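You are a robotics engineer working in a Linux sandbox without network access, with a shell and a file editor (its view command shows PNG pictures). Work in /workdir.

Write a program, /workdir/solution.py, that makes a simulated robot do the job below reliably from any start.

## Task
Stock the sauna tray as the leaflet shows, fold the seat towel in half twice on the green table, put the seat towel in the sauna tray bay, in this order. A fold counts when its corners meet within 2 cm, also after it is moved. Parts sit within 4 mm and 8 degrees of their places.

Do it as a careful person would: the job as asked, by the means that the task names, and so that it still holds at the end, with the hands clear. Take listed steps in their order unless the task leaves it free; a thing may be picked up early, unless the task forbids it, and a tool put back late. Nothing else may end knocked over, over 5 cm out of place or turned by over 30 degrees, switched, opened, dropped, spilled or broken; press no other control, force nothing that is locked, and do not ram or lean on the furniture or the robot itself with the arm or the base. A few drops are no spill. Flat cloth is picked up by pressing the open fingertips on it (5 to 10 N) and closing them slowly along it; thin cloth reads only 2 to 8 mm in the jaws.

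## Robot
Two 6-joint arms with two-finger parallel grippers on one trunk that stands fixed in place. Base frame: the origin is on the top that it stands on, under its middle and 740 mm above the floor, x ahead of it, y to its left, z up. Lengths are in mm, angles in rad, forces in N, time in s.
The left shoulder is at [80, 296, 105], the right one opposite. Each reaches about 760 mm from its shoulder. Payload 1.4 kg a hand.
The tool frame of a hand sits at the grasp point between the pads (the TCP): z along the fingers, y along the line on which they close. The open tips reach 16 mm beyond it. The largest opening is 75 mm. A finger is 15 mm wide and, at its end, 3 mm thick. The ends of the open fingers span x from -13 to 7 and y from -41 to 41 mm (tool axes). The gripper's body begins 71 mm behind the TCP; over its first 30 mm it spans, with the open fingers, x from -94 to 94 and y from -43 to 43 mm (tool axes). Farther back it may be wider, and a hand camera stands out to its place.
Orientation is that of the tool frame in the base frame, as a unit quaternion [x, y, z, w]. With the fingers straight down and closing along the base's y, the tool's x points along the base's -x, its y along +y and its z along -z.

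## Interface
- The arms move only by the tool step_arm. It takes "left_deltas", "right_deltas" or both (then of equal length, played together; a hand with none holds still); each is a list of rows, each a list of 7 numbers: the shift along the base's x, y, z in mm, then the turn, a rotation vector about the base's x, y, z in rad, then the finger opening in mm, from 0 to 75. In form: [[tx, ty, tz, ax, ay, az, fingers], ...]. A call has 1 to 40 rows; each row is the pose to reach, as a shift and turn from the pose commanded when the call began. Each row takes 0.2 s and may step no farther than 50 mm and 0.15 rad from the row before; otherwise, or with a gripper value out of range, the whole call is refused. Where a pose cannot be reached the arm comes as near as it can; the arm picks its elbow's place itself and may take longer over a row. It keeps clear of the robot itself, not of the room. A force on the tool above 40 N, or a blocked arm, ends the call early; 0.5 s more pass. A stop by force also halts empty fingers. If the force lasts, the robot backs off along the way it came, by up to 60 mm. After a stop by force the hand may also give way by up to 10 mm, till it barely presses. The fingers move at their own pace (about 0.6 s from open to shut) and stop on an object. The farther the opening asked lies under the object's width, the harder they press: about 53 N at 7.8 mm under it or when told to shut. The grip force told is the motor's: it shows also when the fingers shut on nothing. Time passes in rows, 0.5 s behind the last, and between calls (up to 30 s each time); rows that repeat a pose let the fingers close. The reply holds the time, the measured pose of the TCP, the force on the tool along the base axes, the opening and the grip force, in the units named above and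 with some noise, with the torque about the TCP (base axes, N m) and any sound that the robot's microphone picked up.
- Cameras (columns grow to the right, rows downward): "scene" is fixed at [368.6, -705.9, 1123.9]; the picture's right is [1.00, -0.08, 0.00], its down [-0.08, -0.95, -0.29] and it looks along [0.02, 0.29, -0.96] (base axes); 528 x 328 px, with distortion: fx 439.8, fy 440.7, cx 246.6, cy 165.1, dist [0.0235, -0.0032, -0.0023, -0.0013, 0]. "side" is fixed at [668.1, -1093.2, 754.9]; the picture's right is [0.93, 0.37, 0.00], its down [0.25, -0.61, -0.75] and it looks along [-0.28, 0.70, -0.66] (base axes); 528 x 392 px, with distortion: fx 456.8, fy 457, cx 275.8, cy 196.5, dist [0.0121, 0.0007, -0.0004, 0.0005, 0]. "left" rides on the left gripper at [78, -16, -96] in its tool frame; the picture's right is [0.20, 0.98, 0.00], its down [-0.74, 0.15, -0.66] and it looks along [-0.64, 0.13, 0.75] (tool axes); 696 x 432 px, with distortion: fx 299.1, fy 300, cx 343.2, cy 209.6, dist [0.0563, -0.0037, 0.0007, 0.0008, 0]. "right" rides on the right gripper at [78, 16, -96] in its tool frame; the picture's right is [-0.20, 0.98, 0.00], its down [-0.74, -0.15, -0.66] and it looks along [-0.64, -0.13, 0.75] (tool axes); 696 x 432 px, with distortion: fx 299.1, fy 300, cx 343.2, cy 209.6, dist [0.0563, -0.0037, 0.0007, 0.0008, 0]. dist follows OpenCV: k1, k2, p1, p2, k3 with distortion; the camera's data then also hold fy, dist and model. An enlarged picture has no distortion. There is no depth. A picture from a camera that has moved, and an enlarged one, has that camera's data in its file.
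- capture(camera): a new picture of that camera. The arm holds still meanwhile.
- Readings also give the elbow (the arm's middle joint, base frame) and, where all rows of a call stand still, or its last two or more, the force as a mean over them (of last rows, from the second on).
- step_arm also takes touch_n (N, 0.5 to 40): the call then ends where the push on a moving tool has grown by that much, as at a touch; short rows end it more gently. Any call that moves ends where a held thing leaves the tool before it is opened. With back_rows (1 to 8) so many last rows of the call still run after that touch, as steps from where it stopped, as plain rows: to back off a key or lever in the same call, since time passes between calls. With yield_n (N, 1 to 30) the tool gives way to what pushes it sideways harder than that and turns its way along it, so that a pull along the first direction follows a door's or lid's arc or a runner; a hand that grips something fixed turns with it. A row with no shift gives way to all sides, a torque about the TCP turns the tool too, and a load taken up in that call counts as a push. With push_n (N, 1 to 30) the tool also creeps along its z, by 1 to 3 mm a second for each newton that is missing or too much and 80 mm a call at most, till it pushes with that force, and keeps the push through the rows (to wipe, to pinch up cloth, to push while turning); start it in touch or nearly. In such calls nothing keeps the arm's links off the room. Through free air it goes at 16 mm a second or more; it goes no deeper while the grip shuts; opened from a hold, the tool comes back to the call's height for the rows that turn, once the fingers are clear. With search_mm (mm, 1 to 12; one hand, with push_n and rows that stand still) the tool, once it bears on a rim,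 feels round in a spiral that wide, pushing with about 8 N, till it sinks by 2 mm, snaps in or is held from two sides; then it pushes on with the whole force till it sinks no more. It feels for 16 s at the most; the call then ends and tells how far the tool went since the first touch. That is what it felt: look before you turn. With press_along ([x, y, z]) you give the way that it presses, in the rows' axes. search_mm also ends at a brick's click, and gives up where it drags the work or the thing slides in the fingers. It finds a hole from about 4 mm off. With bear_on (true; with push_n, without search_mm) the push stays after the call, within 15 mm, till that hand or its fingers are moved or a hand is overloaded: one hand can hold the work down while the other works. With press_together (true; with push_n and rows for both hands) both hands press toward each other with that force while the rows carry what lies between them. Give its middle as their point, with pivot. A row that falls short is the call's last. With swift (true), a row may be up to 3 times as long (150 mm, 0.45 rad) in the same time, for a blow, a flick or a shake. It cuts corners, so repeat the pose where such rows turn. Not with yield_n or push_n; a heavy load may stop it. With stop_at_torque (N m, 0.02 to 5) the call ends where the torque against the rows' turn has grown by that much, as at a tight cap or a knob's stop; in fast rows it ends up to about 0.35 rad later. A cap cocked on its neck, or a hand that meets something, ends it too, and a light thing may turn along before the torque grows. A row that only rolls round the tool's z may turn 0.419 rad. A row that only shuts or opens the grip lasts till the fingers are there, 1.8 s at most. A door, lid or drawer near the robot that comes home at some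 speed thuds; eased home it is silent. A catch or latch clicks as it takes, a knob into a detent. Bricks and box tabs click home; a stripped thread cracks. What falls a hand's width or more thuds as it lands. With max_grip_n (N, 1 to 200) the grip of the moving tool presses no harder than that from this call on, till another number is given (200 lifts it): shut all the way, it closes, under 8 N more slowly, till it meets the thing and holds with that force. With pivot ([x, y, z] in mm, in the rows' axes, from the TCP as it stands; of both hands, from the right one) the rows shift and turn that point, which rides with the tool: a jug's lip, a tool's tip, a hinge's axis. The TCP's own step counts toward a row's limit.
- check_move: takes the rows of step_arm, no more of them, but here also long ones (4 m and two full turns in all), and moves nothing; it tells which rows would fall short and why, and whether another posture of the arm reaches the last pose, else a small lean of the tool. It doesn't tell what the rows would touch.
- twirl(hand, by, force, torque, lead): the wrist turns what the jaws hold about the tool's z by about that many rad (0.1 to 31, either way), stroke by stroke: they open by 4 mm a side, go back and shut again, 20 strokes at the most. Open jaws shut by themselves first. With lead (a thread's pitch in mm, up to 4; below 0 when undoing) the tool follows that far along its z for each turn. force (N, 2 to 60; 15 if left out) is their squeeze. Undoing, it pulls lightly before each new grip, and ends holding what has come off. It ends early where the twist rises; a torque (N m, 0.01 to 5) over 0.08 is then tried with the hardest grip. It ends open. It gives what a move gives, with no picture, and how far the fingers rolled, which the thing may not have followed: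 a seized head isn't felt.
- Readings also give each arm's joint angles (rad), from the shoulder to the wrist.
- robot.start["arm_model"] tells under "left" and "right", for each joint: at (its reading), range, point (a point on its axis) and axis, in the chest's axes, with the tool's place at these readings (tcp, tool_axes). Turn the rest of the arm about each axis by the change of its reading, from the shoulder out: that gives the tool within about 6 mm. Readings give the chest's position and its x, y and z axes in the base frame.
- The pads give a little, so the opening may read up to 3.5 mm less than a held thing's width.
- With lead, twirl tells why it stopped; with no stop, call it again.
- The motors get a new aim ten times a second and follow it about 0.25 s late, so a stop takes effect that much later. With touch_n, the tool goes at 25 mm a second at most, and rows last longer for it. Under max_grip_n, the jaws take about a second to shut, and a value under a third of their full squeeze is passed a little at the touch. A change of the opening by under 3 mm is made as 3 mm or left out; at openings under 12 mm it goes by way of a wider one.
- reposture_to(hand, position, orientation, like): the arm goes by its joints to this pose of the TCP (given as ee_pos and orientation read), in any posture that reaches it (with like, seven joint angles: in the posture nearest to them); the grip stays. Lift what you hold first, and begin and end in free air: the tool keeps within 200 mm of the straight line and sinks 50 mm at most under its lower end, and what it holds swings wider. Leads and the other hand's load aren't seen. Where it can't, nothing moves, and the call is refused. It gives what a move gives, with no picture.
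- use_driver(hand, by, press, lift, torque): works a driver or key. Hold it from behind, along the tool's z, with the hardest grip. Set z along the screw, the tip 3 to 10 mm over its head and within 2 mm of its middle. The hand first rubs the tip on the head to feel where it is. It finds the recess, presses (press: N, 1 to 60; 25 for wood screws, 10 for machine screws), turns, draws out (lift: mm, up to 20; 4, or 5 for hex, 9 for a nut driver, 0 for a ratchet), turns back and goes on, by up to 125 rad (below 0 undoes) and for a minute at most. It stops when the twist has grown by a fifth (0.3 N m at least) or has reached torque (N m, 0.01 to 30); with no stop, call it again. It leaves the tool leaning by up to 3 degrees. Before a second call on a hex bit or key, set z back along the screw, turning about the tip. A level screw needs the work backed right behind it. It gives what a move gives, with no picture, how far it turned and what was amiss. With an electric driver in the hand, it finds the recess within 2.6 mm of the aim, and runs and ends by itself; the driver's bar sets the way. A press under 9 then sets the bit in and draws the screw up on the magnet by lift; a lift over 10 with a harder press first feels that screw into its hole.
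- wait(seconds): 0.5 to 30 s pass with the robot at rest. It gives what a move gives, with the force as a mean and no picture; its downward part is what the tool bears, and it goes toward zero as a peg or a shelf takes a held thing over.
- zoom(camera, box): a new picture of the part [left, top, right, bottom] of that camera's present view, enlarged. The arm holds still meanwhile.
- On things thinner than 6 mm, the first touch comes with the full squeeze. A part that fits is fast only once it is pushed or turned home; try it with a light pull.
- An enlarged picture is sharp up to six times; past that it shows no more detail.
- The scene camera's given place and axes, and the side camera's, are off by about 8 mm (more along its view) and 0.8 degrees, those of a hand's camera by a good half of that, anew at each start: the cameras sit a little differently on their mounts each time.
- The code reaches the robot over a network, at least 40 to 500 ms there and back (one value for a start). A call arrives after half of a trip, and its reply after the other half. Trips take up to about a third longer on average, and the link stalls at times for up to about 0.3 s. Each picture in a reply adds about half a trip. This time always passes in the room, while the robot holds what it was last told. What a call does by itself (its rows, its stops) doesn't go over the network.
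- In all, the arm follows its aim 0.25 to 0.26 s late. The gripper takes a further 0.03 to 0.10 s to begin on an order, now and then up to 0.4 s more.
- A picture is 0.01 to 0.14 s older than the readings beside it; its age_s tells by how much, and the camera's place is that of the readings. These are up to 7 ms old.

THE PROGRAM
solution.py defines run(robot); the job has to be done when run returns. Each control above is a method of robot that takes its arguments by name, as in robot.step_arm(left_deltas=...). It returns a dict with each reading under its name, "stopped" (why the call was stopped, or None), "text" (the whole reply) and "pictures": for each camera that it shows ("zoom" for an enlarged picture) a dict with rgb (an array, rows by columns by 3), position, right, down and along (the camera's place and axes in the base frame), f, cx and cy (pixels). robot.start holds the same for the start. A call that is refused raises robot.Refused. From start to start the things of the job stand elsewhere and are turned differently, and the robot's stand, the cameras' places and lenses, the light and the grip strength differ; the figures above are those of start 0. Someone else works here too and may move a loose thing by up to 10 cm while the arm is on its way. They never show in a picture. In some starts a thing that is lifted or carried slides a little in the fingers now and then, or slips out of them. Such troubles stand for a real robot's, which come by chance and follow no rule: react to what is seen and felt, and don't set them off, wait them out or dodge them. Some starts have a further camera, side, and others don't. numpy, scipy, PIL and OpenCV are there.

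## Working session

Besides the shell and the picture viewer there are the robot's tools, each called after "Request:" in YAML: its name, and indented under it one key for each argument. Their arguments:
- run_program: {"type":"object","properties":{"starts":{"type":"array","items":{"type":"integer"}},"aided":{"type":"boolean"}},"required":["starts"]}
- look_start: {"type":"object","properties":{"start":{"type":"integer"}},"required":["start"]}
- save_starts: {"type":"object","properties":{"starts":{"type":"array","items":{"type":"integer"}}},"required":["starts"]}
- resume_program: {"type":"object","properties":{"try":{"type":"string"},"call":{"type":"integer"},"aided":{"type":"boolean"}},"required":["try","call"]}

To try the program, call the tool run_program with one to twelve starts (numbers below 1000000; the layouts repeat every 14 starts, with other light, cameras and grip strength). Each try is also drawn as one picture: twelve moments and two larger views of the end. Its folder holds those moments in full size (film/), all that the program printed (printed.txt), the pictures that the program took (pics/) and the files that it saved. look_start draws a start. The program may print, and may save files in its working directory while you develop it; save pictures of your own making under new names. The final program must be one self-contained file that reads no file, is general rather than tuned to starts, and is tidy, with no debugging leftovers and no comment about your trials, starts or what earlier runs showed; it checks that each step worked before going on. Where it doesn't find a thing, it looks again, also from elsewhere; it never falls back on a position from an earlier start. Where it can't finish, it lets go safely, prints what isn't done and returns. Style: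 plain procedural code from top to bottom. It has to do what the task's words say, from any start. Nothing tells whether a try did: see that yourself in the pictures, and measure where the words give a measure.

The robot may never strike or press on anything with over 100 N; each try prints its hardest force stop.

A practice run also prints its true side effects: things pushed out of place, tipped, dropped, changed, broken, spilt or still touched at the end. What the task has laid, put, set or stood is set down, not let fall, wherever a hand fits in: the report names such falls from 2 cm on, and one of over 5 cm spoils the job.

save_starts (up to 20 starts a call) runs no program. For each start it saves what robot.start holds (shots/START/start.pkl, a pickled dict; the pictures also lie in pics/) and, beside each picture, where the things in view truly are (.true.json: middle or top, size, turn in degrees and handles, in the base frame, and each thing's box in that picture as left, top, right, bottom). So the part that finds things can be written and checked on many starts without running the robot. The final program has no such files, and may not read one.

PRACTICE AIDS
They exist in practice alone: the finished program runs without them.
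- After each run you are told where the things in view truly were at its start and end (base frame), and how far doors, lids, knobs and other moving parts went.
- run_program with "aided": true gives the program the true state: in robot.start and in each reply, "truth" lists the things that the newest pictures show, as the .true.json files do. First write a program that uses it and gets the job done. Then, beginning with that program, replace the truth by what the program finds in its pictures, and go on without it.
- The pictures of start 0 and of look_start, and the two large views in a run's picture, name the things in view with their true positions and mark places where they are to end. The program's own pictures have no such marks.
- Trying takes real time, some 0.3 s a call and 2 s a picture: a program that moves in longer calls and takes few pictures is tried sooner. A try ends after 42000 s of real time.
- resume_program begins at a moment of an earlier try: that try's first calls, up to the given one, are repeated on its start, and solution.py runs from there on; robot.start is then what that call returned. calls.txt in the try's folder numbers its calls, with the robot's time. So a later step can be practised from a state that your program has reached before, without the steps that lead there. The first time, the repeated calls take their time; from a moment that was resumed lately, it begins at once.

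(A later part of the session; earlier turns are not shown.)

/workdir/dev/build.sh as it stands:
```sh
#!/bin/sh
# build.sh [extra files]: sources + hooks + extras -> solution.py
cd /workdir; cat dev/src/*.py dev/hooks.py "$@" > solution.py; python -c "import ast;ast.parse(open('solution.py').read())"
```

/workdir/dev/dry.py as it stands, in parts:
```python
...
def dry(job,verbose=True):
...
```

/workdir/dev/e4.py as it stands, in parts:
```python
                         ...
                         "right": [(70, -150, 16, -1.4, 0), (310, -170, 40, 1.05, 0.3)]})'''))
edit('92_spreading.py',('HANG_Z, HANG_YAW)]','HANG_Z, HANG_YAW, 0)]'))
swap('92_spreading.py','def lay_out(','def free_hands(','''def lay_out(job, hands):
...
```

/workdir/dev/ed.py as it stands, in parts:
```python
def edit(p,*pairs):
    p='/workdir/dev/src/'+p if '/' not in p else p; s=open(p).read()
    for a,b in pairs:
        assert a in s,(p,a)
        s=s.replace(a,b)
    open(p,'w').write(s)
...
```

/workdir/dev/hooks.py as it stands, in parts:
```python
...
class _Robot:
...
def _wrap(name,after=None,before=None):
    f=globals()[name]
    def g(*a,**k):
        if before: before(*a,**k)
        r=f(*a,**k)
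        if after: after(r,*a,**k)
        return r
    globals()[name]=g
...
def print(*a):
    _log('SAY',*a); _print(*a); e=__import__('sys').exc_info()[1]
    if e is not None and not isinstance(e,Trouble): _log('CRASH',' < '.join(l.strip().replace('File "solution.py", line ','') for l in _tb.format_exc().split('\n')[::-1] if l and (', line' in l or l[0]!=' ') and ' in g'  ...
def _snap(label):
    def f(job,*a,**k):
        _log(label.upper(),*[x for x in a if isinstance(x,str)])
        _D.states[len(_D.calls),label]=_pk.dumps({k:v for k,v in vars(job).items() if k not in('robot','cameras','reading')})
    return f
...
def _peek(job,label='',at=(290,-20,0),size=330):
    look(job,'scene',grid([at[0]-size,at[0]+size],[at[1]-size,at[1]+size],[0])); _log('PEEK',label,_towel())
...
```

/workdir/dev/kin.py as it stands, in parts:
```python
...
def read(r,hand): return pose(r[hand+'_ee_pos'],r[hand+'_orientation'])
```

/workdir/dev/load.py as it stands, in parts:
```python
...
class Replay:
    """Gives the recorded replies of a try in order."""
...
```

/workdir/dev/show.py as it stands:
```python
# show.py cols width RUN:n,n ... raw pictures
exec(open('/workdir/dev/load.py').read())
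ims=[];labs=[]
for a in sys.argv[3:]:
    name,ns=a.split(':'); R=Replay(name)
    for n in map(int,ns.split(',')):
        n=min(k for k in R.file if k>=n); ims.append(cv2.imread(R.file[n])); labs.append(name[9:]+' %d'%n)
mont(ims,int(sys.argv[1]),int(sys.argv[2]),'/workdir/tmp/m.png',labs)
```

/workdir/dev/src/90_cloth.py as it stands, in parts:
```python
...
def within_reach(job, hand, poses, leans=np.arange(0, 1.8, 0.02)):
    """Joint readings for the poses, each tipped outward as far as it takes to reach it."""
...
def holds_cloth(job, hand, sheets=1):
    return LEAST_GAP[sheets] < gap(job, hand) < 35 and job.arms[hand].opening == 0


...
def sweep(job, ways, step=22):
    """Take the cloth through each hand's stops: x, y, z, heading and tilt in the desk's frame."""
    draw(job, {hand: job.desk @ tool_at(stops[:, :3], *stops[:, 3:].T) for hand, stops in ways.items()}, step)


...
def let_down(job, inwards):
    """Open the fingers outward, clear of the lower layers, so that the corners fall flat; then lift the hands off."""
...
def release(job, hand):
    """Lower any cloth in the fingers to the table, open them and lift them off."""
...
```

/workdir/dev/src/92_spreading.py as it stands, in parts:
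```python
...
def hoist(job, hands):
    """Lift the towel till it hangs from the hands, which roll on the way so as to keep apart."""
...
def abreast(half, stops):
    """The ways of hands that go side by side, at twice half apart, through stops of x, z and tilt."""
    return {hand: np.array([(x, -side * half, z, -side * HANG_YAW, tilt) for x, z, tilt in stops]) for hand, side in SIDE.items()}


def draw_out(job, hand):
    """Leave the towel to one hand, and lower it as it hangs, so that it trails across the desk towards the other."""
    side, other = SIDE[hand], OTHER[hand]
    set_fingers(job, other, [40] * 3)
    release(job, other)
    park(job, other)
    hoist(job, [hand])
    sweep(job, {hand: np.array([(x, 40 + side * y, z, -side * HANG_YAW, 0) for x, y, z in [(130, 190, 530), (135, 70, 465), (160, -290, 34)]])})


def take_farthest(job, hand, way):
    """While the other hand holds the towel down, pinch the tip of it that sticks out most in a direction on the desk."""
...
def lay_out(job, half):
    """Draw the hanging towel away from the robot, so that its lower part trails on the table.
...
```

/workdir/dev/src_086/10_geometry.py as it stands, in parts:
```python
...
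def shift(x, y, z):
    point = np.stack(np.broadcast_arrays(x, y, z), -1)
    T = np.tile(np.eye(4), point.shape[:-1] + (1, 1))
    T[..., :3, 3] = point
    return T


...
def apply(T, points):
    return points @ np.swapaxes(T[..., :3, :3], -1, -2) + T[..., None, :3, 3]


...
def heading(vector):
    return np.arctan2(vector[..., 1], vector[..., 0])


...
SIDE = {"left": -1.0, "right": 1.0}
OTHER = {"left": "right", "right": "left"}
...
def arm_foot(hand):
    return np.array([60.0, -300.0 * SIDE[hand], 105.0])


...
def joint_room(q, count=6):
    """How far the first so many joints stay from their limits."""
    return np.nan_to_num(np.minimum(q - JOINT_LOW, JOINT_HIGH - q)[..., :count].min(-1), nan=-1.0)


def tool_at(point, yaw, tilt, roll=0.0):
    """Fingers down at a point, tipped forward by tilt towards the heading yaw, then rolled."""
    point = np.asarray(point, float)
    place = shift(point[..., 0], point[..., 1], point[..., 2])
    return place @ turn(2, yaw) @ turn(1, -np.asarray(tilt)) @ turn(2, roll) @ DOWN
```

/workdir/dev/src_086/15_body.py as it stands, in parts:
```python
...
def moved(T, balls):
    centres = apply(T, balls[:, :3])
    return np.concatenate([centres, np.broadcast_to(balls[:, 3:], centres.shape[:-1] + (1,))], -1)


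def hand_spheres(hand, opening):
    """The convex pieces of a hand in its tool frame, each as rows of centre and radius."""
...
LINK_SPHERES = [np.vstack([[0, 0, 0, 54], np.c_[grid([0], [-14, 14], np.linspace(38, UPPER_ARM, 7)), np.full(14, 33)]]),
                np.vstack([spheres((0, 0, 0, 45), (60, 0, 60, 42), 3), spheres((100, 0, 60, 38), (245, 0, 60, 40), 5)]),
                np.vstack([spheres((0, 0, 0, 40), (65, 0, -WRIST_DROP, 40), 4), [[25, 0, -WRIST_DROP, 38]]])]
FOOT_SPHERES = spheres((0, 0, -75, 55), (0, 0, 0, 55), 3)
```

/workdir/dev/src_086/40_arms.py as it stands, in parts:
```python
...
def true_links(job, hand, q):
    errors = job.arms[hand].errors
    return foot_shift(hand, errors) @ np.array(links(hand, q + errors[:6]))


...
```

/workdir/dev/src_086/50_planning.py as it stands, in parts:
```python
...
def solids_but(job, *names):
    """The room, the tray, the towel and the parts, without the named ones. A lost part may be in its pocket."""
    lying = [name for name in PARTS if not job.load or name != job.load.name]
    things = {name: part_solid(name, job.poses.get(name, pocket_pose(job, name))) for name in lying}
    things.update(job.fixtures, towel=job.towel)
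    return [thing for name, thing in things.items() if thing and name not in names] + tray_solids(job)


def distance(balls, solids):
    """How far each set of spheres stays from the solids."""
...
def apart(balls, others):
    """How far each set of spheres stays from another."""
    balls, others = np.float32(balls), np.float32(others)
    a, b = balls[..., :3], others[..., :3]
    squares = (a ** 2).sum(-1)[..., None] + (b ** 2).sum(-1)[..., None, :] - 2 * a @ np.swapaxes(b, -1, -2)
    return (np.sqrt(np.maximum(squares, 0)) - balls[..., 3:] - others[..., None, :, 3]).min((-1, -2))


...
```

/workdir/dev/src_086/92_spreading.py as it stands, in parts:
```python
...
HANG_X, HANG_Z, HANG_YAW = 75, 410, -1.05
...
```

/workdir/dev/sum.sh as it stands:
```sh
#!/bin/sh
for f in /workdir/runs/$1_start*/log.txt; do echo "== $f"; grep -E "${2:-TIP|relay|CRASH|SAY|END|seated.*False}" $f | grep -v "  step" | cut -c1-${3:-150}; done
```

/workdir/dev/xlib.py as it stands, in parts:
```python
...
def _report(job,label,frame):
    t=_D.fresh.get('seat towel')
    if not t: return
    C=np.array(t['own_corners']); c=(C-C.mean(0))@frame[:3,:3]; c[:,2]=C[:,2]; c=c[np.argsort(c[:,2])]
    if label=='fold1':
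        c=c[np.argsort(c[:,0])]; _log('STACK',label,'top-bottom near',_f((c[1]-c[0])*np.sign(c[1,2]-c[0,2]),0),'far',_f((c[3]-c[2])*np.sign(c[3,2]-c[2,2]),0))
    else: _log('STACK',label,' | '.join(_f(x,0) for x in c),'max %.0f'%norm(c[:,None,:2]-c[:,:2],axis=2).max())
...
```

```bash
cd /workdir/dev && cat > t160.py <<'EOF'
exec(open('/workdir/dev/dry.py').read())
import re
def nearby_tip(job,hand,tip,layers): return tip
def look(job,*a): return None
def poly(c):
    c=np.array(c,float); 
    if cv2.contourArea(np.float32(c[:,:2]),True)<0: c=c[::-1]
    P=np.vstack([np.linspace(a,b,int(norm(b-a)/2),endpoint=False) for a,b in zip(c,np.roll(c,-1,0))]); P[:,2]=5
    return np.c_[P,np.ones(len(P))]
def towel_outline(job,views,layers=1): return poly(apply(job.desk,np.array([[*p,0] for p in job.shape],float)))
def step(job,label,f):
    job.room=job.pair=99; t=time.time()
    try: r=f(); s='%s %.0f/%.0f'%(label,job.room,job.pair)
    except Trouble as e: s='%s !%s'%(label,e)
    out.append(s+(' (%.0fs)'%(time.time()-t) if time.time()-t>6 else ''))
def hang(job,half): hoist(job,SIDE); sweep(job,abreast(half,[(HANG_X,HANG_Z,0)]))
for name in sys.argv[1:]:
    R=Replay(name); n=[int(l.split()[0]) for l in open(R.folder+'/log.txt') if 'LAY_OUT' in l][0]
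    for keeper,L,dx in (('left',480,0),('right',480,0),('left',330,-50),('right',330,50)):
        job=R.job(n); dry(job,False); out=[]; s=SIDE[keeper]
        if not holds_cloth(job,keeper): continue
        step(job,'draw',lambda:draw_out(job,keeper))
        a=40-s*290; job.shape=[(160,a),(80,a+s*250),(140+dx,a+s*L),(220,a+s*280)]
        step(job,'take',lambda:take_farthest(job,OTHER[keeper],[0,s,0]))
        step(job,'hang',lambda:hang(job,262))
        if L>400:
            step(job,'tri',lambda:(sweep(job, abreast(245, [(40, 320, 0), (150, 250, 0), (250, 120, 0.1), (255, 34, 0.3)])),let_down(job, {"right": job.desk[:3, :3] @ [-1, 1, 0]})))
            x=90 if s<0 else 30; job.shape=[(270,257),(x,39),(x+35,0),(x,-39),(270,-257)]
            step(job,'take',lambda:take_farthest(job,'right',[-1,0.45,0]))
            step(job,'hang',lambda:hang(job,160)); step(job,'lay',lambda:lay_out(job,150))
        print(name,'L%d'%(int(name[9:])%14),keeper[0],L,' | '.join(out),flush=True)
EOF
(timeout 550 python t160.py 086_start215 086_start196 086_start203 > ../tmp/a.txt 2>&1 &  timeout 550 python t160.py 085_start201 086_start208 086_start207 > ../tmp/b.txt 2>&1; wait); cat ../tmp/a.txt ../tmp/b.txt
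```

```text
086_start215 L5 l 480 draw !no room for the left arm to move the towel | take 58/98 | hang 33/42 | tri 2/99 | take 58/84 | hang 33/41 | lay 35/99
<string>:13: RuntimeWarning: invalid value encountered in arccos
086_start215 L5 r 480 draw 33/99 | take 14/99 | hang 33/99 | tri 2/99 | take 39/99 | hang 33/79 | lay 35/99
086_start215 L5 l 330 draw !no room for the left arm to move the towel | take 58/4 | hang 33/-0
086_start215 L5 r 330 draw 33/99 | take 39/99 | hang 33/99
086_start196 L0 l 480 draw !no room for the left arm to move the towel | take 54/99 | hang 33/41 | tri -1/99 | take 54/84 | hang 34/42 | lay 35/99
086_start196 L0 l 330 draw !no room for the left arm to move the towel | take 54/5 | hang 34/1
086_start203 L7 l 480 draw !no room for the left arm to move the towel | take 74/99 | hang 33/43 | tri -1/99 | take 75/83 | hang 33/49 | lay 28/99
086_start203 L7 r 480 draw 33/99 | take 8/99 | hang 33/99 | tri -1/99 | take 39/99 | hang 33/87 | lay 28/99
086_start203 L7 l 330 draw !no room for the left arm to move the towel | take 72/3 | hang 32/1
086_start203 L7 r 330 draw 33/99 | take 35/99 | hang 33/99
<string>:13: RuntimeWarning: invalid value encountered in arccos
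085_start201 L5 l 480 draw !no room for the left arm to move the towel | take 45/98 | hang 34/42 | tri -0/99 | take 45/84 | hang 33/42 | lay 35/99
085_start201 L5 r 480 draw 33/99 | take 5/99 | hang 34/99 | tri -0/99 | take 39/99 | hang 34/79 | lay 35/99
085_start201 L5 l 330 draw !no room for the left arm to move the towel | take 45/4 | hang 34/-0
085_start201 L5 r 330 draw 33/99 | take 41/99 | hang 32/99
086_start208 L12 l 480 draw !no room for the left arm to move the towel | take 55/99 | hang 34/42 | tri -3/99 | take 55/83 | hang 32/46 | lay 34/99
086_start208 L12 r 480 draw 33/99 | take 50/99 | hang 32/99 | tri -3/99 | take 39/99 | hang 33/84 | lay 34/99
086_start208 L12 l 330 draw !no room for the left arm to move the towel | take 55/4 | hang 34/3
086_start208 L12 r 330 draw 33/99 | take 51/99 | hang 35/99
086_start207 L11 l 480 draw !no room for the left arm to move the towel | take 71/99 | hang 33/41 | tri 1/99 | take 71/84 | hang 34/42 | lay 33/99
086_start207 L11 r 480 draw 33/99 | take 4/99 | hang 34/99 | tri 1/99 | take 39/99 | hang 34/79 | lay 33/99
086_start207 L11 l 330 draw !no room for the left arm to move the towel | take 68/4 | hang 34/2
086_start207 L11 r 330 draw 33/99 | take 41/99 | hang 34/99
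```

```bash
cd /workdir/dev && cat > t161.py <<'EOF'
exec(open('/workdir/dev/dry.py').read())
def parts(job,hand,stop):
    x,y,z,yaw,tilt=stop; q=within_reach(job,hand,(job.desk@tool_at([x,y,z],yaw,tilt))[None])[0]
    upper,fore,wrist,tool=true_links(job,hand,q); fingers=moved(tool,np.vstack(hand_spheres(hand,4))); base=moved(upper,LINK_SPHERES[0])
    arm=np.concatenate([fingers,moved(fore,LINK_SPHERES[1]),moved(wrist,LINK_SPHERES[2])],-2)
    return '%4.0f %4.0f %4.0f %4.0f l%2.0f'%(distance(arm,solids_but(job)),apart(fingers,base[LINK_SPHERES[0][:,2]<180])-2,apart(fingers,moved(shift(*arm_foot(hand)),FOOT_SPHERES))+3,400*joint_room(q),np.degrees(np.arccos(min(1,-tool[2,2]))))
jobs=[]
for name in ('086_start215','086_start196','086_start208'):
    R=Replay(name); n=[int(l.split()[0]) for l in open(R.folder+'/log.txt') if 'LAY_OUT' in l][0]; jobs.append(R.job(n)); print(jobs[-1].desk[:2,3],heading(jobs[-1].desk[:3,0]))
def show(hand,*stops):
    for s in stops: print(hand[0],s,' | '.join(parts(j,hand,s) for j in jobs))
show('left',(130,-150,530,-1.05,0),(130,-100,530,-1.05,0),(100,-150,500,-1.05,0),(135,-30,465,-1.05,0),(150,150,250,-1.05,0),(155,250,130,-1.05,0),(160,330,34,-1.05,0),(160,300,34,-1.05,0),(190,330,34,-1.05,0),(190,330,34,-1.5,0),(190,360,34,-1.7,0),(210,360,34,-1.5,0))
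for h,s in SIDE.items(): show(h,*[(x,-s*245,z,s*1.05,t) for x,z,t in [(75,410,0),(40, 320, 0),(75,320,0), (150, 250, 0), (250, 120, 0.1), (255, 34, 0.3)]])
EOF
python t161.py
```

```text
[ 150. -120.] 0.2
[ 150. -120.] 0.2
[ 150. -120.] 0.2
l (130, -150, 530, -1.05, 0)  nan  nan  nan -400 l 0 |  nan  nan  nan -400 l 0 |  nan  nan  nan -400 l 0
l (130, -100, 530, -1.05, 0)  122  341  482   75 l101 |  125  341  479   81 l102 |  127  341  482   64 l101
l (100, -150, 500, -1.05, 0)  107  346  489   66 l101 |  110  345  486   74 l102 |  112  345  486   81 l102
l (135, -30, 465, -1.05, 0)  133  279  398   65 l78 |  135  280  397   71 l79 |  136  282  397   83 l79
l (150, 150, 250, -1.05, 0)  155  120  219   33 l23 |  155  118  222   34 l22 |  155  117  225   40 l21
l (155, 250, 130, -1.05, 0)  151   74  132   68 l 0 |  145   70  132   81 l 0 |  142   69  132   97 l 0
l (160, 330, 34, -1.05, 0)   87   25   47  225 l 0 |   83   19   47  234 l 0 |   81   14   47  250 l 0
l (160, 300, 34, -1.05, 0)   92   36   59  226 l 0 |   92   30   59  237 l 0 |   92   25   59  253 l 0
l (190, 330, 34, -1.05, 0)   61   52   75  226 l 0 |   53   46   75  237 l 0 |   52   40   75  253 l 0
l (190, 330, 34, -1.5, 0)   84   84  105  226 l 0 |   74   78  105  236 l 0 |   66   72  105  252 l 0
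l (190, 360, 34, -1.7, 0)   54   90  112  223 l 0 |   42   81  112  231 l 0 |   34   76  112  247 l 0
l (210, 360, 34, -1.5, 0)   43  104  124  226 l 0 |   34   98  124  236 l 0 |   32   92  124  252 l 0
l (75, 245.0, 410, -1.05, 0)  155  133  220   66 l62 |  155  133  222   60 l61 |  140  133  225   64 l60
l (40, 245.0, 320, -1.05, 0)  137  102  174   51 l46 |  136  104  179   44 l44 |  130  105  184   44 l41
l (75, 245.0, 320, -1.05, 0)  153   99  175   44 l44 |  153  100  175   52 l44 |  143   99  181   50 l41
l (150, 245.0, 250, -1.05, 0)  155   88  168   34 l24 |  155   86  170   35 l23 |  152   84  176   34 l21
l (250, 245.0, 120, -1.05, 0.1)   59  115  177  105 l 6 |   52  110  177  120 l 6 |   53  108  177  138 l 6
l (255, 245.0, 34, -1.05, 0.3)   51  116  138  325 l17 |   44  107  138  339 l17 |   44  103  138  357 l17
r (75, -245.0, 410, 1.05, 0)  155  209  285   66 l56 |  155  202  283   65 l57 |  155  206  283   61 l57
r (40, -245.0, 320, 1.05, 0)  155  163  208   49 l44 |  155  157  204   48 l46 |  155  163  204   47 l46
r (75, -245.0, 320, 1.05, 0)  155  174  231   45 l38 |  155  174  229   46 l39 |  155  178  228   47 l40
r (150, -245.0, 250, 1.05, 0)  155  179  252   32 l17 |  155  178  250   36 l18 |  155  183  247   41 l21
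r (250, -245.0, 120, 1.05, 0.1)   85  208  297   88 l 6 |   84  206  297   80 l 6 |   82  209  297   57 l 6
r (255, -245.0, 34, 1.05, 0.3)   34  224  283  239 l17 |   31  226  283  236 l17 |   28  230  283  214 l17
```

```bash
cd /workdir/dev && python - <<'EOF'
from ed import *
edit('92_spreading.py',('[(130, 190, 530), (135, 70, 465), (160, -290, 34)]','[(120, 155, 520), (145, 40, 460), (185, -310, 34)]'),
('''            let_down(job, {"right": job.desk[:3, :3] @ [-1, 1, 0]})
''','''            release(job, "right")
'''))
edit('./t160.py',('let_down(job, {"right": job.desk[:3, :3] @ [-1, 1, 0]})','release(job,"right")'),('a=40-s*290; job.shape=[(160,a)','a=40-s*310; job.shape=[(185,a)'),("('right',480,0)","('right',500,-20)"))
EOF
(timeout 550 python t160.py 086_start215 086_start196 086_start203 > ../tmp/a.txt 2>&1 &  timeout 550 python t160.py 085_start201 086_start208 086_start207 > ../tmp/b.txt 2>&1; wait); cat ../tmp/a.txt ../tmp/b.txt | grep -v Warn; cd ..; for r in 083 084 085 086; do sh dev/sum.sh $r "STACK (fold|bay)" 200 | sed -E 's/^[0-9]+ t[0-9]+ STACK //; s/(fold2|bay) .*max/\1/; s/top-bottom//; s#/workdir/runs/##; s#/log.txt##' | tr '\n' '|' | sed 's/==/\n/g'; done
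```

```text
086_start215 L5 l 480 draw 27/99 | take 58/99 | hang 33/99 | tri 19/99 | take 58/84 | hang 33/41 | lay 35/99
086_start215 L5 r 500 draw 33/99 | take 43/99 | hang 34/99 | tri 19/99 | take 39/99 | hang 33/79 | lay 35/99
086_start215 L5 l 330 draw 27/99 | take 58/99 | hang 32/89
086_start215 L5 r 330 draw 33/99 | take 42/99 | hang 32/99
086_start196 L0 l 480 draw 36/99 | take 54/99 | hang 33/99 | tri 16/99 | take 54/84 | hang 34/42 | lay 35/99
086_start196 L0 l 330 draw 36/99 | take 54/99 | hang 33/88
086_start203 L7 l 480 draw 35/99 | take 75/99 | hang 33/99 | tri 15/99 | take 75/83 | hang 33/49 | lay 28/99
086_start203 L7 r 500 draw 33/99 | take 42/99 | hang 33/99 | tri 15/99 | take 39/99 | hang 33/87 | lay 28/99
086_start203 L7 l 330 draw 35/99 | take 75/99 | hang 32/99
086_start203 L7 r 330 draw 33/99 | take 37/99 | hang 34/99
085_start201 L5 l 480 draw 33/99 | take 45/99 | hang 34/99 | tri 17/99 | take 45/84 | hang 33/42 | lay 35/99
085_start201 L5 r 500 draw 33/99 | take 43/99 | hang 33/99 | tri 17/99 | take 39/99 | hang 34/79 | lay 35/99
085_start201 L5 l 330 draw 33/99 | take 45/99 | hang 33/91
085_start201 L5 r 330 draw 33/99 | take 34/99 | hang 34/99
086_start208 L12 l 480 draw 33/99 | take 55/99 | hang 32/99 | tri 13/99 | take 55/83 | hang 32/46 | lay 34/99
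086_start208 L12 r 500 draw 33/99 | take 43/99 | hang 33/99 | tri 13/99 | take 39/99 | hang 33/84 | lay 34/99
086_start208 L12 l 330 draw 33/99 | take 55/99 | hang 33/89
086_start208 L12 r 330 draw 33/99 | take 43/99 | hang 32/99
086_start207 L11 l 480 draw 34/99 | take 71/99 | hang 32/99 | tri 18/99 | take 71/84 | hang 34/42 | lay 33/99
086_start207 L11 r 500 draw 33/99 | take 43/99 | hang 34/99 | tri 18/99 | take 39/99 | hang 34/79 | lay 33/99
086_start207 L11 l 330 draw 34/99 | take 71/99 | hang 32/90
086_start207 L11 r 330 draw 33/99 | take 33/99 | hang 33/99

 083_start174|fold1  near 17 3 11 far 14 5 3|fold2 16|bay 17|
 083_start176|
 083_start178|fold1  near 13 7 13 far 11 5 4|fold2 16|bay 14|
 083_start179|fold1  near 14 6 7 far 13 3 4|fold2 17|bay 14|
 083_start182|
 083_start183|fold1  near 14 1 5 far 12 5 2|fold2 17|bay 24|
 083_start184|fold1  near 17 2 8 far 13 7 3|fold2 20|bay 21|
 084_start180|
 084_start181|fold1  near 12 6 11 far 9 4 4|fold2 14|bay 15|
 084_start185|fold1  near 13 0 6 far 12 4 3|fold2 27|bay 22|
 084_start186|fold1  near 12 2 8 far 13 3 2|fold2 32|fold2 32|fold2 32|fold2 32|
 084_start187|fold1  near 15 -4 10 far 9 3 1|fold2 30|
 084_start189|fold1  near 10 7 10 far 9 3 5|fold2 23|
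 084_start191|fold1  near 18 1 15 far 0 0 0|fold2 15|
 085_start188|fold1  near 11 -3 8 far 13 5 4|fold2 21|bay 20|
 085_start190|fold1  near 13 -3 3 far 0 0 0|fold2 22|bay 21|
 085_start192|fold1  near 13 -2 7 far 12 4 4|fold2 20|bay 16|
 085_start193|fold1  near 15 3 10 far 8 3 5|fold2 16|bay 15|
 085_start194|fold1  near 12 3 12 far 9 0 5|fold2 17|bay 12|
 085_start200|fold1  near 9 2 5 far 11 4 1|fold2 18|bay 20|
 085_start201|fold1  near 17 -5 9 far 8 3 4|fold2 22|bay 17|
 086_start196|
 086_start197|fold1  near 11 4 15 far 7 -1 5|fold2 19|bay 17|
 086_start203|fold1  near 9 3 7 far 9 -0 6|fold2 14|bay 13|
 086_start205|fold1  near 16 0 17 far 8 -0 3|fold2 13|bay 13|
 086_start207|fold1  near 11 9 12 far 8 5 1|fold2 17|bay 21|
 086_start208|fold1  near 9 2 11 far 8 5 3|fold2 21|bay 27|
 086_start215|
```

```bash
cd /workdir && cat >> dev/xlib.py <<'EOF'
for _n in ('draw_out','take_farthest','find_hem'): _wrap(_n,before=_snap(_n))
_wrap('take_farthest',before=lambda job,*a:_peek(job,'farthest'))
EOF
sh dev/build.sh dev/xlib.py && cd dev && python names.py && rm -rf src_087 && cp -r src src_087; df -h /workdir | tail -1
```

```text
unused ['run'] twice ['i'] lines 2697
/dev/vda        252G  9.3G   72G  12% /
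```

Request:
run_program:
  starts: [210,229,243,198,199,202]
  aided: true

```text
start 210: the program ran to its end; ended at 1363 s after 670 calls; force stops 0; side effects: none; picture: runs/087_start210/film.png
truly, at the start (base frame, mm): tar shampoo bottle middle [446.0, -172.0, 57.0], turned 150.0 degrees; lotion bottle middle [362.0, -381.0, 52.0], turned -80.0 degrees; birch scent bottle middle [277.0, -473.0, 49.0], turned 8.0 degrees; sauna honey bottle middle [161.0, -324.0, 40.0], turned -136.0 degrees; tar soap bar middle [194.0, -393.0, 35.0], turned -39.0 degrees; sauna sand timer middle [464.0, -266.0, 9.0], turned -49.0 degrees; nail brush middle [276.0, -357.0, 43.0], turned 11.0 degrees; pumice stone middle [342.0, -276.0, 38.0], turned -110.0 degrees; seat towel middle [214.0, -137.0, 21.0], its own corners [[191.0, -116.0, 3.0], [102.0, -80.0, 6.0], [129.0, -212.0, 8.0], [345.0, -72.0, 3.0]], 27% lying open; green table top [375.0, -191.0, 0.0], turned -45.0 degrees; sauna tray bay top [541.0, -463.0, 5.0], turned -45.0 degrees; sauna tray middle [502.0, -502.0, 15.0], turned -45.0 degrees
truly, at the end (base frame, mm): tar shampoo bottle middle [467.0, -674.0, 63.0], turned 105.0 degrees; lotion bottle middle [330.0, -537.0, 58.0], turned -110.0 degrees; birch scent bottle middle [423.0, -629.0, 55.0], turned -84.0 degrees; sauna honey bottle middle [378.0, -586.0, 46.0], turned 145.0 degrees; tar soap bar middle [506.0, -628.0, 41.0], turned -45.0 degrees; sauna sand timer middle [459.0, -580.0, 71.0], turned -45.0 degrees; nail brush middle [418.0, -539.0, 49.0], turned -45.0 degrees; pumice stone middle [373.0, -497.0, 44.0], turned 135.0 degrees; seat towel middle [533.0, -456.0, 18.0], its own corners [[535.0, -578.0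, 27.0], [544.0, -575.0, 9.0], [555.0, -580.0, 13.0], [540.0, -583.0, 14.0]], 27% lying open; green table top [375.0, -191.0, 0.0], turned -45.0 degrees; sauna tray bay top [541.0, -463.0, 5.0], turned -45.0 degrees
Trying again: the pumice stone has slid in the fingers.
Trying again: the soap slipped in the fingers.
Trying again: the sand timer has slid in the fingers.
Trying again: the lotion bottle slipped in the fingers.
The tray is stocked, and the folded towel lies in its bay.
670 t1361 END cpu 124 rss 500 8

start 229: the program ran to its end; ended at 1421 s after 832 calls; force stops 0; side effects: none; picture: runs/087_start229/film.png
truly, at the start (base frame, mm): tar shampoo bottle middle [388.0, -264.0, 57.0], turned -25.0 degrees; lotion bottle middle [365.0, -385.0, 52.0], turned -46.0 degrees; birch scent bottle middle [437.0, -216.0, 49.0], turned 81.0 degrees; sauna honey bottle middle [242.0, -450.0, 40.0], turned 152.0 degrees; tar soap bar middle [311.0, -420.0, 35.0], turned -40.0 degrees; sauna sand timer middle [450.0, -310.0, 9.0], turned -46.0 degrees; nail brush middle [344.0, -304.0, 43.0], turned 30.0 degrees; pumice stone middle [219.0, -338.0, 38.0], turned 52.0 degrees; seat towel middle [266.0, -129.0, 20.0], its own corners [[229.0, -116.0, 3.0], [138.0, -130.0, 7.0], [237.0, -246.0, 4.0], [341.0, -3.0, 3.0]], 28% lying open; green table top [375.0, -191.0, 0.0], turned -45.0 degrees; sauna tray bay top [541.0, -463.0, 5.0], turned -45.0 degrees; sauna tray middle [502.0, -502.0, 15.0], turned -45.0 degrees
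truly, at the end (base frame, mm): tar shampoo bottle middle [466.0, -676.0, 63.0], turned -72.0 degrees; lotion bottle middle [330.0, -536.0, 58.0], turned -77.0 degrees; birch scent bottle middle [421.0, -629.0, 55.0], turned -174.0 degrees; sauna honey bottle middle [377.0, -583.0, 46.0], turned -163.0 degrees; tar soap bar middle [506.0, -628.0, 41.0], turned -46.0 degrees; sauna sand timer middle [460.0, -581.0, 71.0], turned -45.0 degrees; nail brush middle [419.0, -540.0, 49.0], turned -46.0 degrees; pumice stone middle [373.0, -496.0, 44.0], turned -46.0 degrees; seat towel middle [534.0, -458.0, 18.0], its own corners [[539.0, -582.0, 21.0], [534.0, -583.0, 15.0], [532.0, -579.0, 9.0], [527.0, -576.0, 29.0]], 26% lying open; green table top [375.0, -191.0, 0.0], turned -45.0 degrees; sauna tray bay top [541.0, -463.0, 5.0], turned -45.0 degrees
Trying again: the right camera's views of the tray do not agree.
Trying again: the right camera's views of the tray do not agree.
Trying again: the sand timer slipped in the fingers.
The tray is stocked, and the folded towel lies in its bay.
832 t1421 END cpu 163 rss 909 8

start 243: the program ran to its end; ended at 1118 s after 564 calls; force stops 0; side effects: none; picture: runs/087_start243/film.png
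truly, at the start (base frame, mm): tar shampoo bottle middle [388.0, -264.0, 57.0], turned -25.0 degrees; lotion bottle middle [365.0, -385.0, 52.0], turned -46.0 degrees; birch scent bottle middle [437.0, -216.0, 49.0], turned 81.0 degrees; sauna honey bottle middle [242.0, -450.0, 40.0], turned 152.0 degrees; tar soap bar middle [311.0, -420.0, 35.0], turned -40.0 degrees; sauna sand timer middle [450.0, -310.0, 9.0], turned -46.0 degrees; nail brush middle [344.0, -304.0, 43.0], turned 30.0 degrees; pumice stone middle [219.0, -338.0, 38.0], turned 52.0 degrees; seat towel middle [266.0, -129.0, 20.0], its own corners [[229.0, -116.0, 3.0], [138.0, -130.0, 7.0], [237.0, -246.0, 4.0], [341.0, -3.0, 3.0]], 28% lying open; green table top [375.0, -191.0, 0.0], turned -45.0 degrees; sauna tray bay top [541.0, -463.0, 5.0], turned -45.0 degrees; sauna tray middle [502.0, -502.0, 15.0], turned -45.0 degrees
truly, at the end (base frame, mm): tar shampoo bottle middle [467.0, -674.0, 63.0], turned -68.0 degrees; lotion bottle middle [331.0, -537.0, 58.0], turned -64.0 degrees; birch scent bottle middle [422.0, -629.0, 55.0], turned -10.0 degrees; sauna honey bottle middle [376.0, -584.0, 46.0], turned -162.0 degrees; tar soap bar middle [506.0, -627.0, 41.0], turned -45.0 degrees; sauna sand timer middle [459.0, -583.0, 71.0], turned -45.0 degrees; nail brush middle [418.0, -542.0, 49.0], turned -45.0 degrees; pumice stone middle [372.0, -496.0, 44.0], turned -45.0 degrees; seat towel middle [533.0, -458.0, 18.0], its own corners [[537.0, -584.0, 22.0], [535.0, -586.0, 14.0], [527.0, -578.0, 9.0], [525.0, -578.0, 27.0]], 26% lying open; green table top [375.0, -191.0, 0.0], turned -45.0 degrees; sauna tray bay top [541.0, -463.0, 5.0], turned -45.0 degrees
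Trying again: the soap slipped in the fingers.
The tray is stocked, and the folded towel lies in its bay.
564 t1117 END cpu 119 rss 507 8

start 198: the program ran to its end; ended at 937 s after 476 calls; force stops 0; side effects: none; picture: runs/087_start198/film.png
truly, at the start (base frame, mm): tar shampoo bottle middle [453.0, -198.0, 57.0], turned -25.0 degrees; lotion bottle middle [154.0, -330.0, 52.0], turned 131.0 degrees; birch scent bottle middle [250.0, -316.0, 49.0], turned -47.0 degrees; sauna honey bottle middle [179.0, -428.0, 40.0], turned -138.0 degrees; tar soap bar middle [300.0, -375.0, 35.0], turned 103.0 degrees; sauna sand timer middle [482.0, -267.0, 9.0], turned -44.0 degrees; nail brush middle [354.0, -253.0, 43.0], turned -136.0 degrees; pumice stone middle [242.0, -461.0, 38.0], turned 78.0 degrees; seat towel middle [217.0, -139.0, 21.0], its own corners [[182.0, -137.0, 3.0], [99.0, -172.0, 3.0], [236.0, -263.0, 3.0], [270.0, 8.0, 3.0]], 29% lying open; green table top [375.0, -191.0, 0.0], turned -45.0 degrees; sauna tray bay top [541.0, -463.0, 5.0], turned -45.0 degrees; sauna tray middle [502.0, -502.0, 15.0], turned -45.0 degrees
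truly, at the end (base frame, mm): tar shampoo bottle middle [466.0, -675.0, 63.0], turned -72.0 degrees; lotion bottle middle [330.0, -537.0, 58.0], turned 40.0 degrees; birch scent bottle middle [420.0, -629.0, 55.0], turned 147.0 degrees; sauna honey bottle middle [377.0, -584.0, 46.0], turned 119.0 degrees; tar soap bar middle [505.0, -627.0, 41.0], turned 134.0 degrees; sauna sand timer middle [459.0, -581.0, 71.0], turned -45.0 degrees; nail brush middle [418.0, -541.0, 49.0], turned -46.0 degrees; pumice stone middle [373.0, -496.0, 44.0], turned 135.0 degrees; seat towel middle [537.0, -460.0, 18.0], its own corners [[539.0, -581.0, 21.0], [537.0, -581.0, 9.0], [534.0, -565.0, 9.0], [528.0, -572.0, 35.0]], 25% lying open; green table top [375.0, -191.0, 0.0], turned -45.0 degrees; sauna tray bay top [541.0, -463.0, 5.0], turned -45.0 degrees
The tray is stocked, and the folded towel lies in its bay.
476 t936 END cpu 76 rss 416 8

start 199: the program ran to its end; ended at 1087 s after 510 calls; force stops 0; side effects: none; picture: runs/087_start199/film.png
truly, at the start (base frame, mm): tar shampoo bottle middle [389.0, -237.0, 57.0], turned 175.0 degrees; lotion bottle middle [214.0, -383.0, 52.0], turned 178.0 degrees; birch scent bottle middle [288.0, -411.0, 49.0], turned -101.0 degrees; sauna honey bottle middle [158.0, -332.0, 40.0], turned 169.0 degrees; tar soap bar middle [381.0, -367.0, 35.0], turned 99.0 degrees; sauna sand timer middle [453.0, -283.0, 9.0], turned -45.0 degrees; nail brush middle [314.0, -304.0, 43.0], turned -63.0 degrees; pumice stone middle [256.0, -505.0, 38.0], turned 50.0 degrees; seat towel middle [253.0, -141.0, 22.0], its own corners [[225.0, -122.0, 3.0], [132.0, -112.0, 5.0], [191.0, -238.0, 6.0], [366.0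, -44.0, 3.0]], 27% lying open; green table top [375.0, -191.0, 0.0], turned -45.0 degrees; sauna tray bay top [541.0, -463.0, 5.0], turned -45.0 degrees; sauna tray middle [502.0, -502.0, 15.0], turned -45.0 degrees
truly, at the end (base frame, mm): tar shampoo bottle middle [466.0, -675.0, 63.0], turned 131.0 degrees; lotion bottle middle [330.0, -538.0, 58.0], turned 149.0 degrees; birch scent bottle middle [421.0, -630.0, 55.0], turned 6.0 degrees; sauna honey bottle middle [376.0, -584.0, 46.0], turned 17.0 degrees; tar soap bar middle [505.0, -627.0, 41.0], turned -45.0 degrees; sauna sand timer middle [459.0, -583.0, 71.0], turned -45.0 degrees; nail brush middle [417.0, -542.0, 49.0], turned -45.0 degrees; pumice stone middle [373.0, -497.0, 44.0], turned 135.0 degrees; seat towel middle [533.0, -460.0, 18.0], its own corners [[542.0, -587.0, 18.0], [538.0, -588.0, 12.0], [527.0, -580.0, 9.0], [530.0, -578.0, 28.0]], 27% lying open; green table top [375.0, -191.0, 0.0], turned -45.0 degrees; sauna tray bay top [541.0, -463.0, 5.0], turned -45.0 degrees
The tray is stocked, and the folded towel lies in its bay.
510 t1085 END cpu 92 rss 469 8

start 202: the program ran to its end; ended at 1065 s after 505 calls; force stops 0; side effects: none; picture: runs/087_start202/film.png
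truly, at the start (base frame, mm): tar shampoo bottle middle [371.0, -255.0, 57.0], turned -62.0 degrees; lotion bottle middle [395.0, -372.0, 52.0], turned 45.0 degrees; birch scent bottle middle [248.0, -354.0, 49.0], turned -20.0 degrees; sauna honey bottle middle [198.0, -441.0, 40.0], turned 47.0 degrees; tar soap bar middle [298.0, -384.0, 35.0], turned 28.0 degrees; sauna sand timer middle [476.0, -253.0, 9.0], turned -35.0 degrees; nail brush middle [330.0, -333.0, 43.0], turned -30.0 degrees; pumice stone middle [159.0, -283.0, 38.0], turned -147.0 degrees; seat towel middle [230.0, -108.0, 20.0], its own corners [[192.0, -101.0, 3.0], [103.0, -118.0, 4.0], [221.0, -235.0, 4.0], [339.0, 27.0, 3.0]], 32% lying open; green table top [375.0, -191.0, 0.0], turned -45.0 degrees; sauna tray bay top [541.0, -463.0, 5.0], turned -45.0 degrees; sauna tray middle [502.0, -502.0, 15.0], turned -45.0 degrees; leaflet middle [778.0, -270.0, 133.0], turned -44.0 degrees
truly, at the end (base frame, mm): tar shampoo bottle middle [466.0, -675.0, 63.0], turned -106.0 degrees; lotion bottle middle [331.0, -539.0, 58.0], turned 13.0 degrees; birch scent bottle middle [421.0, -631.0, 55.0], turned 39.0 degrees; sauna honey bottle middle [377.0, -586.0, 46.0], turned 106.0 degrees; tar soap bar middle [506.0, -627.0, 41.0], turned -45.0 degrees; sauna sand timer middle [458.0, -582.0, 71.0], turned -46.0 degrees; nail brush middle [418.0, -540.0, 49.0], turned -45.0 degrees; pumice stone middle [375.0, -497.0, 44.0], turned -45.0 degrees; seat towel middle [539.0, -460.0, 18.0], its own corners [[541.0, -586.0, 20.0], [544.0, -585.0, 14.0], [538.0, -578.0, 9.0], [532.0, -580.0, 27.0]], 27% lying open; green table top [375.0, -191.0, 0.0], turned -45.0 degrees; sauna tray bay top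 [541.0, -463.0, 5.0], turned -45.0 degrees
The tray is stocked, and the folded towel lies in its bay.
505 t1063 END cpu 105 rss 436 8
```

```bash
cd /workdir; sh dev/sum.sh 087 "CRASH|STACK|SIDES|STRETCH [0-9]|CHOSE|TOOK|DRAW_OUT|PEEK far" 130 | sed 's/TRUE.*//'
```

```text
== /workdir/runs/087_start198/log.txt
304 t586 CHOSE {'left': '268 5', 'right': '239 -269'}
325 t624 TOOK left [3] 6 -5 9 gap 3.1
344 t659 TOOK right [2] -1 0 8 gap 2.5
353 t682 STRETCH 310
372 t722 TOOK left [0] 2 -1 2 gap 2.5
382 t741 TOOK right [1] -12 1 8 gap 2.5
403 t786 SIDES 340 337 200 199
403 t786 STACK fold1 top-bottom near 9 3 8 far 8 1 5
413 t805 TOOK left []  gap 4.3
426 t833 TOOK right [0 3] 1 2 -15 | 12 4 9 gap 7.4
445 t874 SIDES 166 176 199 194
445 t874 STACK fold2 -2 -4 3 | 4 -2 8 | 7 3 16 | -8 3 25 max 15
458 t899 TOOK right [0 1 2 3] -42 -8 3 | -25 -19 4 | -23 -17 21 | -34 -3 -27 gap 11.2
466 t917 STACK prepat 5 -3 9 | -6 6 9 | 8 0 22 | -7 -3 39 max 15
475 t936 STACK bay 6 -3 9 | -7 7 9 | 8 -1 21 | -7 -3 35 max 17
== /workdir/runs/087_start199/log.txt
329 t691 CHOSE {'left': '361 -48', 'right': '191 -238'}
350 t731 TOOK left [3] -10 0 13 gap 3.1
369 t769 TOOK right [2] -2 4 8 gap 2.6
379 t797 STRETCH 320
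400 t844 TOOK left [0] -5 6 4 gap 2.3
413 t868 TOOK right [1] -15 1 14 gap 2.6
434 t915 SIDES 336 346 201 198
434 t915 STACK fold1 top-bottom near 11 2 4 far 11 5 2
448 t941 TOOK left []  gap 4.5
459 t969 TOOK right [0 3] 18 -1 -16 | 18 3 14 gap 6.1
478 t1017 SIDES 163 175 198 202
478 t1017 STACK fold2 -4 -3 3 | 6 0 6 | 6 1 13 | -8 1 25 max 14
492 t1045 TOOK right [0 1 2 3] -51 -6 -12 | -41 -18 16 | -29 -9 23 | -37 -1 -25 gap 11.3
500 t1065 STACK prepat -8 -3 9 | 6 -0 12 | 9 3 18 | -7 0 28 max 17
509 t1085 STACK bay -7 -3 9 | 6 -1 12 | 8 3 18 | -7 1 28 max 17
== /workdir/runs/087_start202/log.txt
332 t691 CHOSE {'left': '338 25', 'right': '222 -237'}
352 t729 TOOK left [3] -3 -0 12 gap 2.8
370 t764 TOOK right [2] -3 2 10 gap 2.5
377 t784 STRETCH 315
397 t829 TOOK left [0] -6 1 1 gap 2.5
407 t848 TOOK right [1] -15 2 8 gap 2.5
428 t896 SIDES 337 345 200 195
428 t896 STACK fold1 top-bottom near 11 -1 7 far 11 -2 5
440 t919 TOOK left []  gap 4.5
453 t948 TOOK right [0 3] 17 4 -19 | 10 19 10 gap 6.5
472 t995 SIDES 168 175 199 192
472 t995 STACK fold2 -3 3 3 | 6 1 8 | 4 -2 13 | -8 -2 25 max 14
488 t1025 TOOK right [0 1 2 3] -40 -14 7 | -41 -15 19 | -32 -8 24 | -38 -5 -28 gap 11.8
496 t1045 STACK prepat -3 3 9 | 6 2 15 | 4 -1 20 | -7 -4 29 max 14
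504 t1063 STACK bay -4 2 9 | 6 2 14 | 4 -1 20 | -6 -3 27 max 13
== /workdir/runs/087_start210/log.txt
431 t842 CHOSE {'left': '328 -58', 'right': '162 -224'}
451 t880 TOOK left [3] -17 18 14 gap 3.3
470 t918 TOOK right [2] 31 2 4 gap 3.9
479 t943 STRETCH 326
494 t986 CHOSE {'left': '307 114', 'right': '334 -216'}
515 t1025 TOOK left [0] -3 -1 -0 gap 2.4
535 t1064 TOOK right [1] 1 -1 13 gap 3.6
540 t1080 STRETCH 282
563 t1127 TOOK left [3] 7 -2 -5 gap 2.7
573 t1147 TOOK right [2] -17 0 6 gap 2.7
594 t1194 SIDES 337 349 197 196
594 t1194 STACK fold1 top-bottom near 16 -5 14 far 11 2 5
607 t1218 TOOK left []  gap 4.8
618 t1244 TOOK right [0 3] 12 19 10 | 17 6 -18 gap 6.6
637 t1292 SIDES 163 179 199 196
637 t1292 STACK fold2 -1 1 3 | 10 3 8 | 1 -4 12 | -9 -0 27 max 19
652 t1321 TOOK right [0 1 2 3] -33 -4 -5 | -28 -11 29 | -45 -16 12 | -38 -11 6 gap 12.9
661 t1342 STACK prepat -2 3 9 | 9 8 13 | 0 -6 14 | -7 -5 27 max 20
669 t1361 STACK bay -3 3 9 | 9 8 13 | 0 -5 14 | -7 -5 27 max 20
== /workdir/runs/087_start229/log.txt
450 t700 CHOSE {'left': '347 -3', 'right': '246 -245'}
473 t733 TOOK left [3] -3 1 14 gap 3.9
494 t766 TOOK right [2] 0 -1 10 gap 3.7
503 t789 STRETCH 307
518 t827 CHOSE {'left': '431 100', 'right': '392 -243'}
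538 t862 TOOK left [3] 6 0 12 gap 3.0
560 t898 TOOK right []  gap 4.6
570 t921 STRETCH 361
570 t921 DRAW_OUT left
578 t944 PEEK farthest 
599 t983 TOOK right [1] 4 -1 -2 gap 2.8
611 t1008 STRETCH 485
616 t1018 PEEK farthest 
622 t1028 DRAW_OUT left
632 t1058 PEEK farthest 
654 t1096 TOOK right [1] -2 -1 -4 gap 2.5
667 t1124 STRETCH 505
672 t1134 PEEK farthest 
693 t1164 TOOK right [0 2] 65 12 7 | 3 6 13 gap 3.0
700 t1182 STRETCH 312
721 t1219 TOOK left [0] -8 -3 0 gap 2.5
734 t1238 TOOK right [1] -14 -2 12 gap 2.5
755 t1279 SIDES 339 339 203 198
755 t1279 STACK fold1 top-bottom near 5 3 7 far 8 4 3
764 t1295 TOOK left []  gap 4.6
778 t1321 TOOK right [0 3] 21 6 -20 | 21 9 9 gap 6.9
798 t1362 SIDES 164 169 195 198
798 t1362 STACK fold2 0 -1 3 | 4 -1 8 | 6 2 15 | -10 -0 27 max 16
813 t1386 TOOK right [0 1 2 3] -35 -14 2 | -31 -15 13 | -25 -8 24 | -32 -2 -25 gap 12.2
821 t1403 STACK prepat -1 1 9 | 3 -1 15 | 6 2 21 | -8 -2 30 max 14
831 t1421 STACK bay -1 -0 9 | 3 -1 15 | 6 3 21 | -7 -1 29 max 13
== /workdir/runs/087_start243/log.txt
385 t745 CHOSE {'left': '349 -4', 'right': '247 -241'}
405 t781 TOOK left [3] -4 0 12 gap 2.9
425 t819 TOOK right [2] -1 -2 11 gap 3.5
434 t844 STRETCH 315
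453 t886 TOOK left [0] -4 1 0 gap 2.6
463 t905 TOOK right [1] -14 -1 7 gap 2.6
484 t950 SIDES 343 345 200 198
484 t950 STACK fold1 top-bottom near 10 -1 7 far 10 2 5
496 t972 TOOK left []  gap 4.6
511 t1004 TOOK right [0 3] 26 3 -17 | 12 18 14 gap 6.7
530 t1048 SIDES 165 177 200 194
530 t1048 STACK fold2 -2 1 3 | 6 2 8 | 6 -1 13 | -10 -2 22 max 16
545 t1077 TOOK right [0 1 2 3] -36 -14 2 | -34 -14 16 | -26 -8 24 | -32 -6 -27 gap 12.2
554 t1098 STACK prepat -5 -0 9 | 6 0 14 | 7 3 22 | -8 -3 28 max 16
563 t1117 STACK bay -5 -0 9 | 6 -0 14 | 6 3 22 | -7 -2 27 max 13
```

```bash
cd /workdir && grep -n "" runs/087_start229/log.txt | sed -n '/616 t1018 PEEK/,/622 t1028 DRAW/p' | cut -c1-170; cd dev; python show.py 3 520 087_start229:578,580,616,619,672,675 2>&1 | tail -3
```

```text
1486:616 t1018 PEEK farthest TRUE 367 -99 3 | 469 -282 31 | 265 -60 3 | 347 168 21 open 0.34
1487:616 t1018 TAKE_FARTHEST right
1488:617 t1020   step r 7 d -136.9 -71.0 133.3 at 308 -380 248 F 1 -0 1 gap 14.5 0.0  
1489:618 t1020  outline r618 557 TRUE 367 -99 3 | 469 -282 31 | 265 -60 3 | 347 168 21 open 0.34
1490:618 t1020  corner 301 82 BLUNT 147 runs [76 92] true#3 err -46.0 -85.5 -16.0
1491:618 t1020 TAKE_TIP right
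1492:619 t1025   step r 20 d 23.3 286.8 -75.7 at 331 -93 172 F -0 0 0 gap 75.0 0.0  
1493:620 t1027   step r 6 d -24.5 117.4 -39.9 at 307 24 133 F -2 -1 -1 gap 75.0 0.1  
1494:621 t1028   step r 3 d -0.2 1.2 -61.4 at 307 26 74 F -1 -0 1 gap 75.0 0.0  
1495:622 t1028  outline r622 552 TRUE 367 -99 3 | 469 -282 31 | 265 -60 3 | 347 168 21 open 0.34
1496:622 t1028 DRAW_OUT left
```

```bash
cd /workdir/dev; grep -E "^(57[89]|58[0-4]|63[2-8]|67[2-8]) .*(outline|corner)" ../runs/087_start229/log.txt | cut -c1-150; python show.py 3 520 087_start229:578,580,616,618,672,674 2>&1 | tail -3
```

```text
581 t953  outline r581 604 TRUE 254 3 3 | 317 -194 10 | 354 -5 18 | 257 261 23 open 0.5
581 t953  corner 320 -191 square 98 runs [146 146] true#1 err 2.7 3.4 -5.0
584 t958  outline r584 355 TRUE 254 3 3 | 317 -194 10 | 354 -5 18 | 257 261 23 open 0.5
584 t958  corner 320 -195 square 88 runs [86 72] true#1 err 2.9 -1.3 -5.0
635 t1067  outline r635 550 TRUE 191 -13 5 | 361 -166 12 | 231 86 9 | 257 259 23 open 0.39
635 t1067  corner 348 -165 BLUNT 89 runs [110  12] true#1 err -13.3 1.0 -7.0
638 t1072  outline r638 291 TRUE 191 -13 5 | 361 -166 12 | 231 86 9 | 257 259 23 open 0.39
638 t1072  corner 366 -171 square 84 runs [86 62] true#1 err 4.8 -5.2 -7.0
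674 t1136  outline r674 590 TRUE 279 -120 10 | 425 -288 12 | 256 -60 3 | 344 179 23 open 0.35
674 t1136  corner 260 -53 BLUNT 113 runs [132  12] true#2 err 4.1 7.2 2.0
677 t1140  outline r677 376 TRUE 279 -120 10 | 425 -288 12 | 256 -60 3 | 344 179 23 open 0.35
677 t1140  corner 261 -57 square 95 runs [124  52] true#2 err 4.6 3.1 2.0
```

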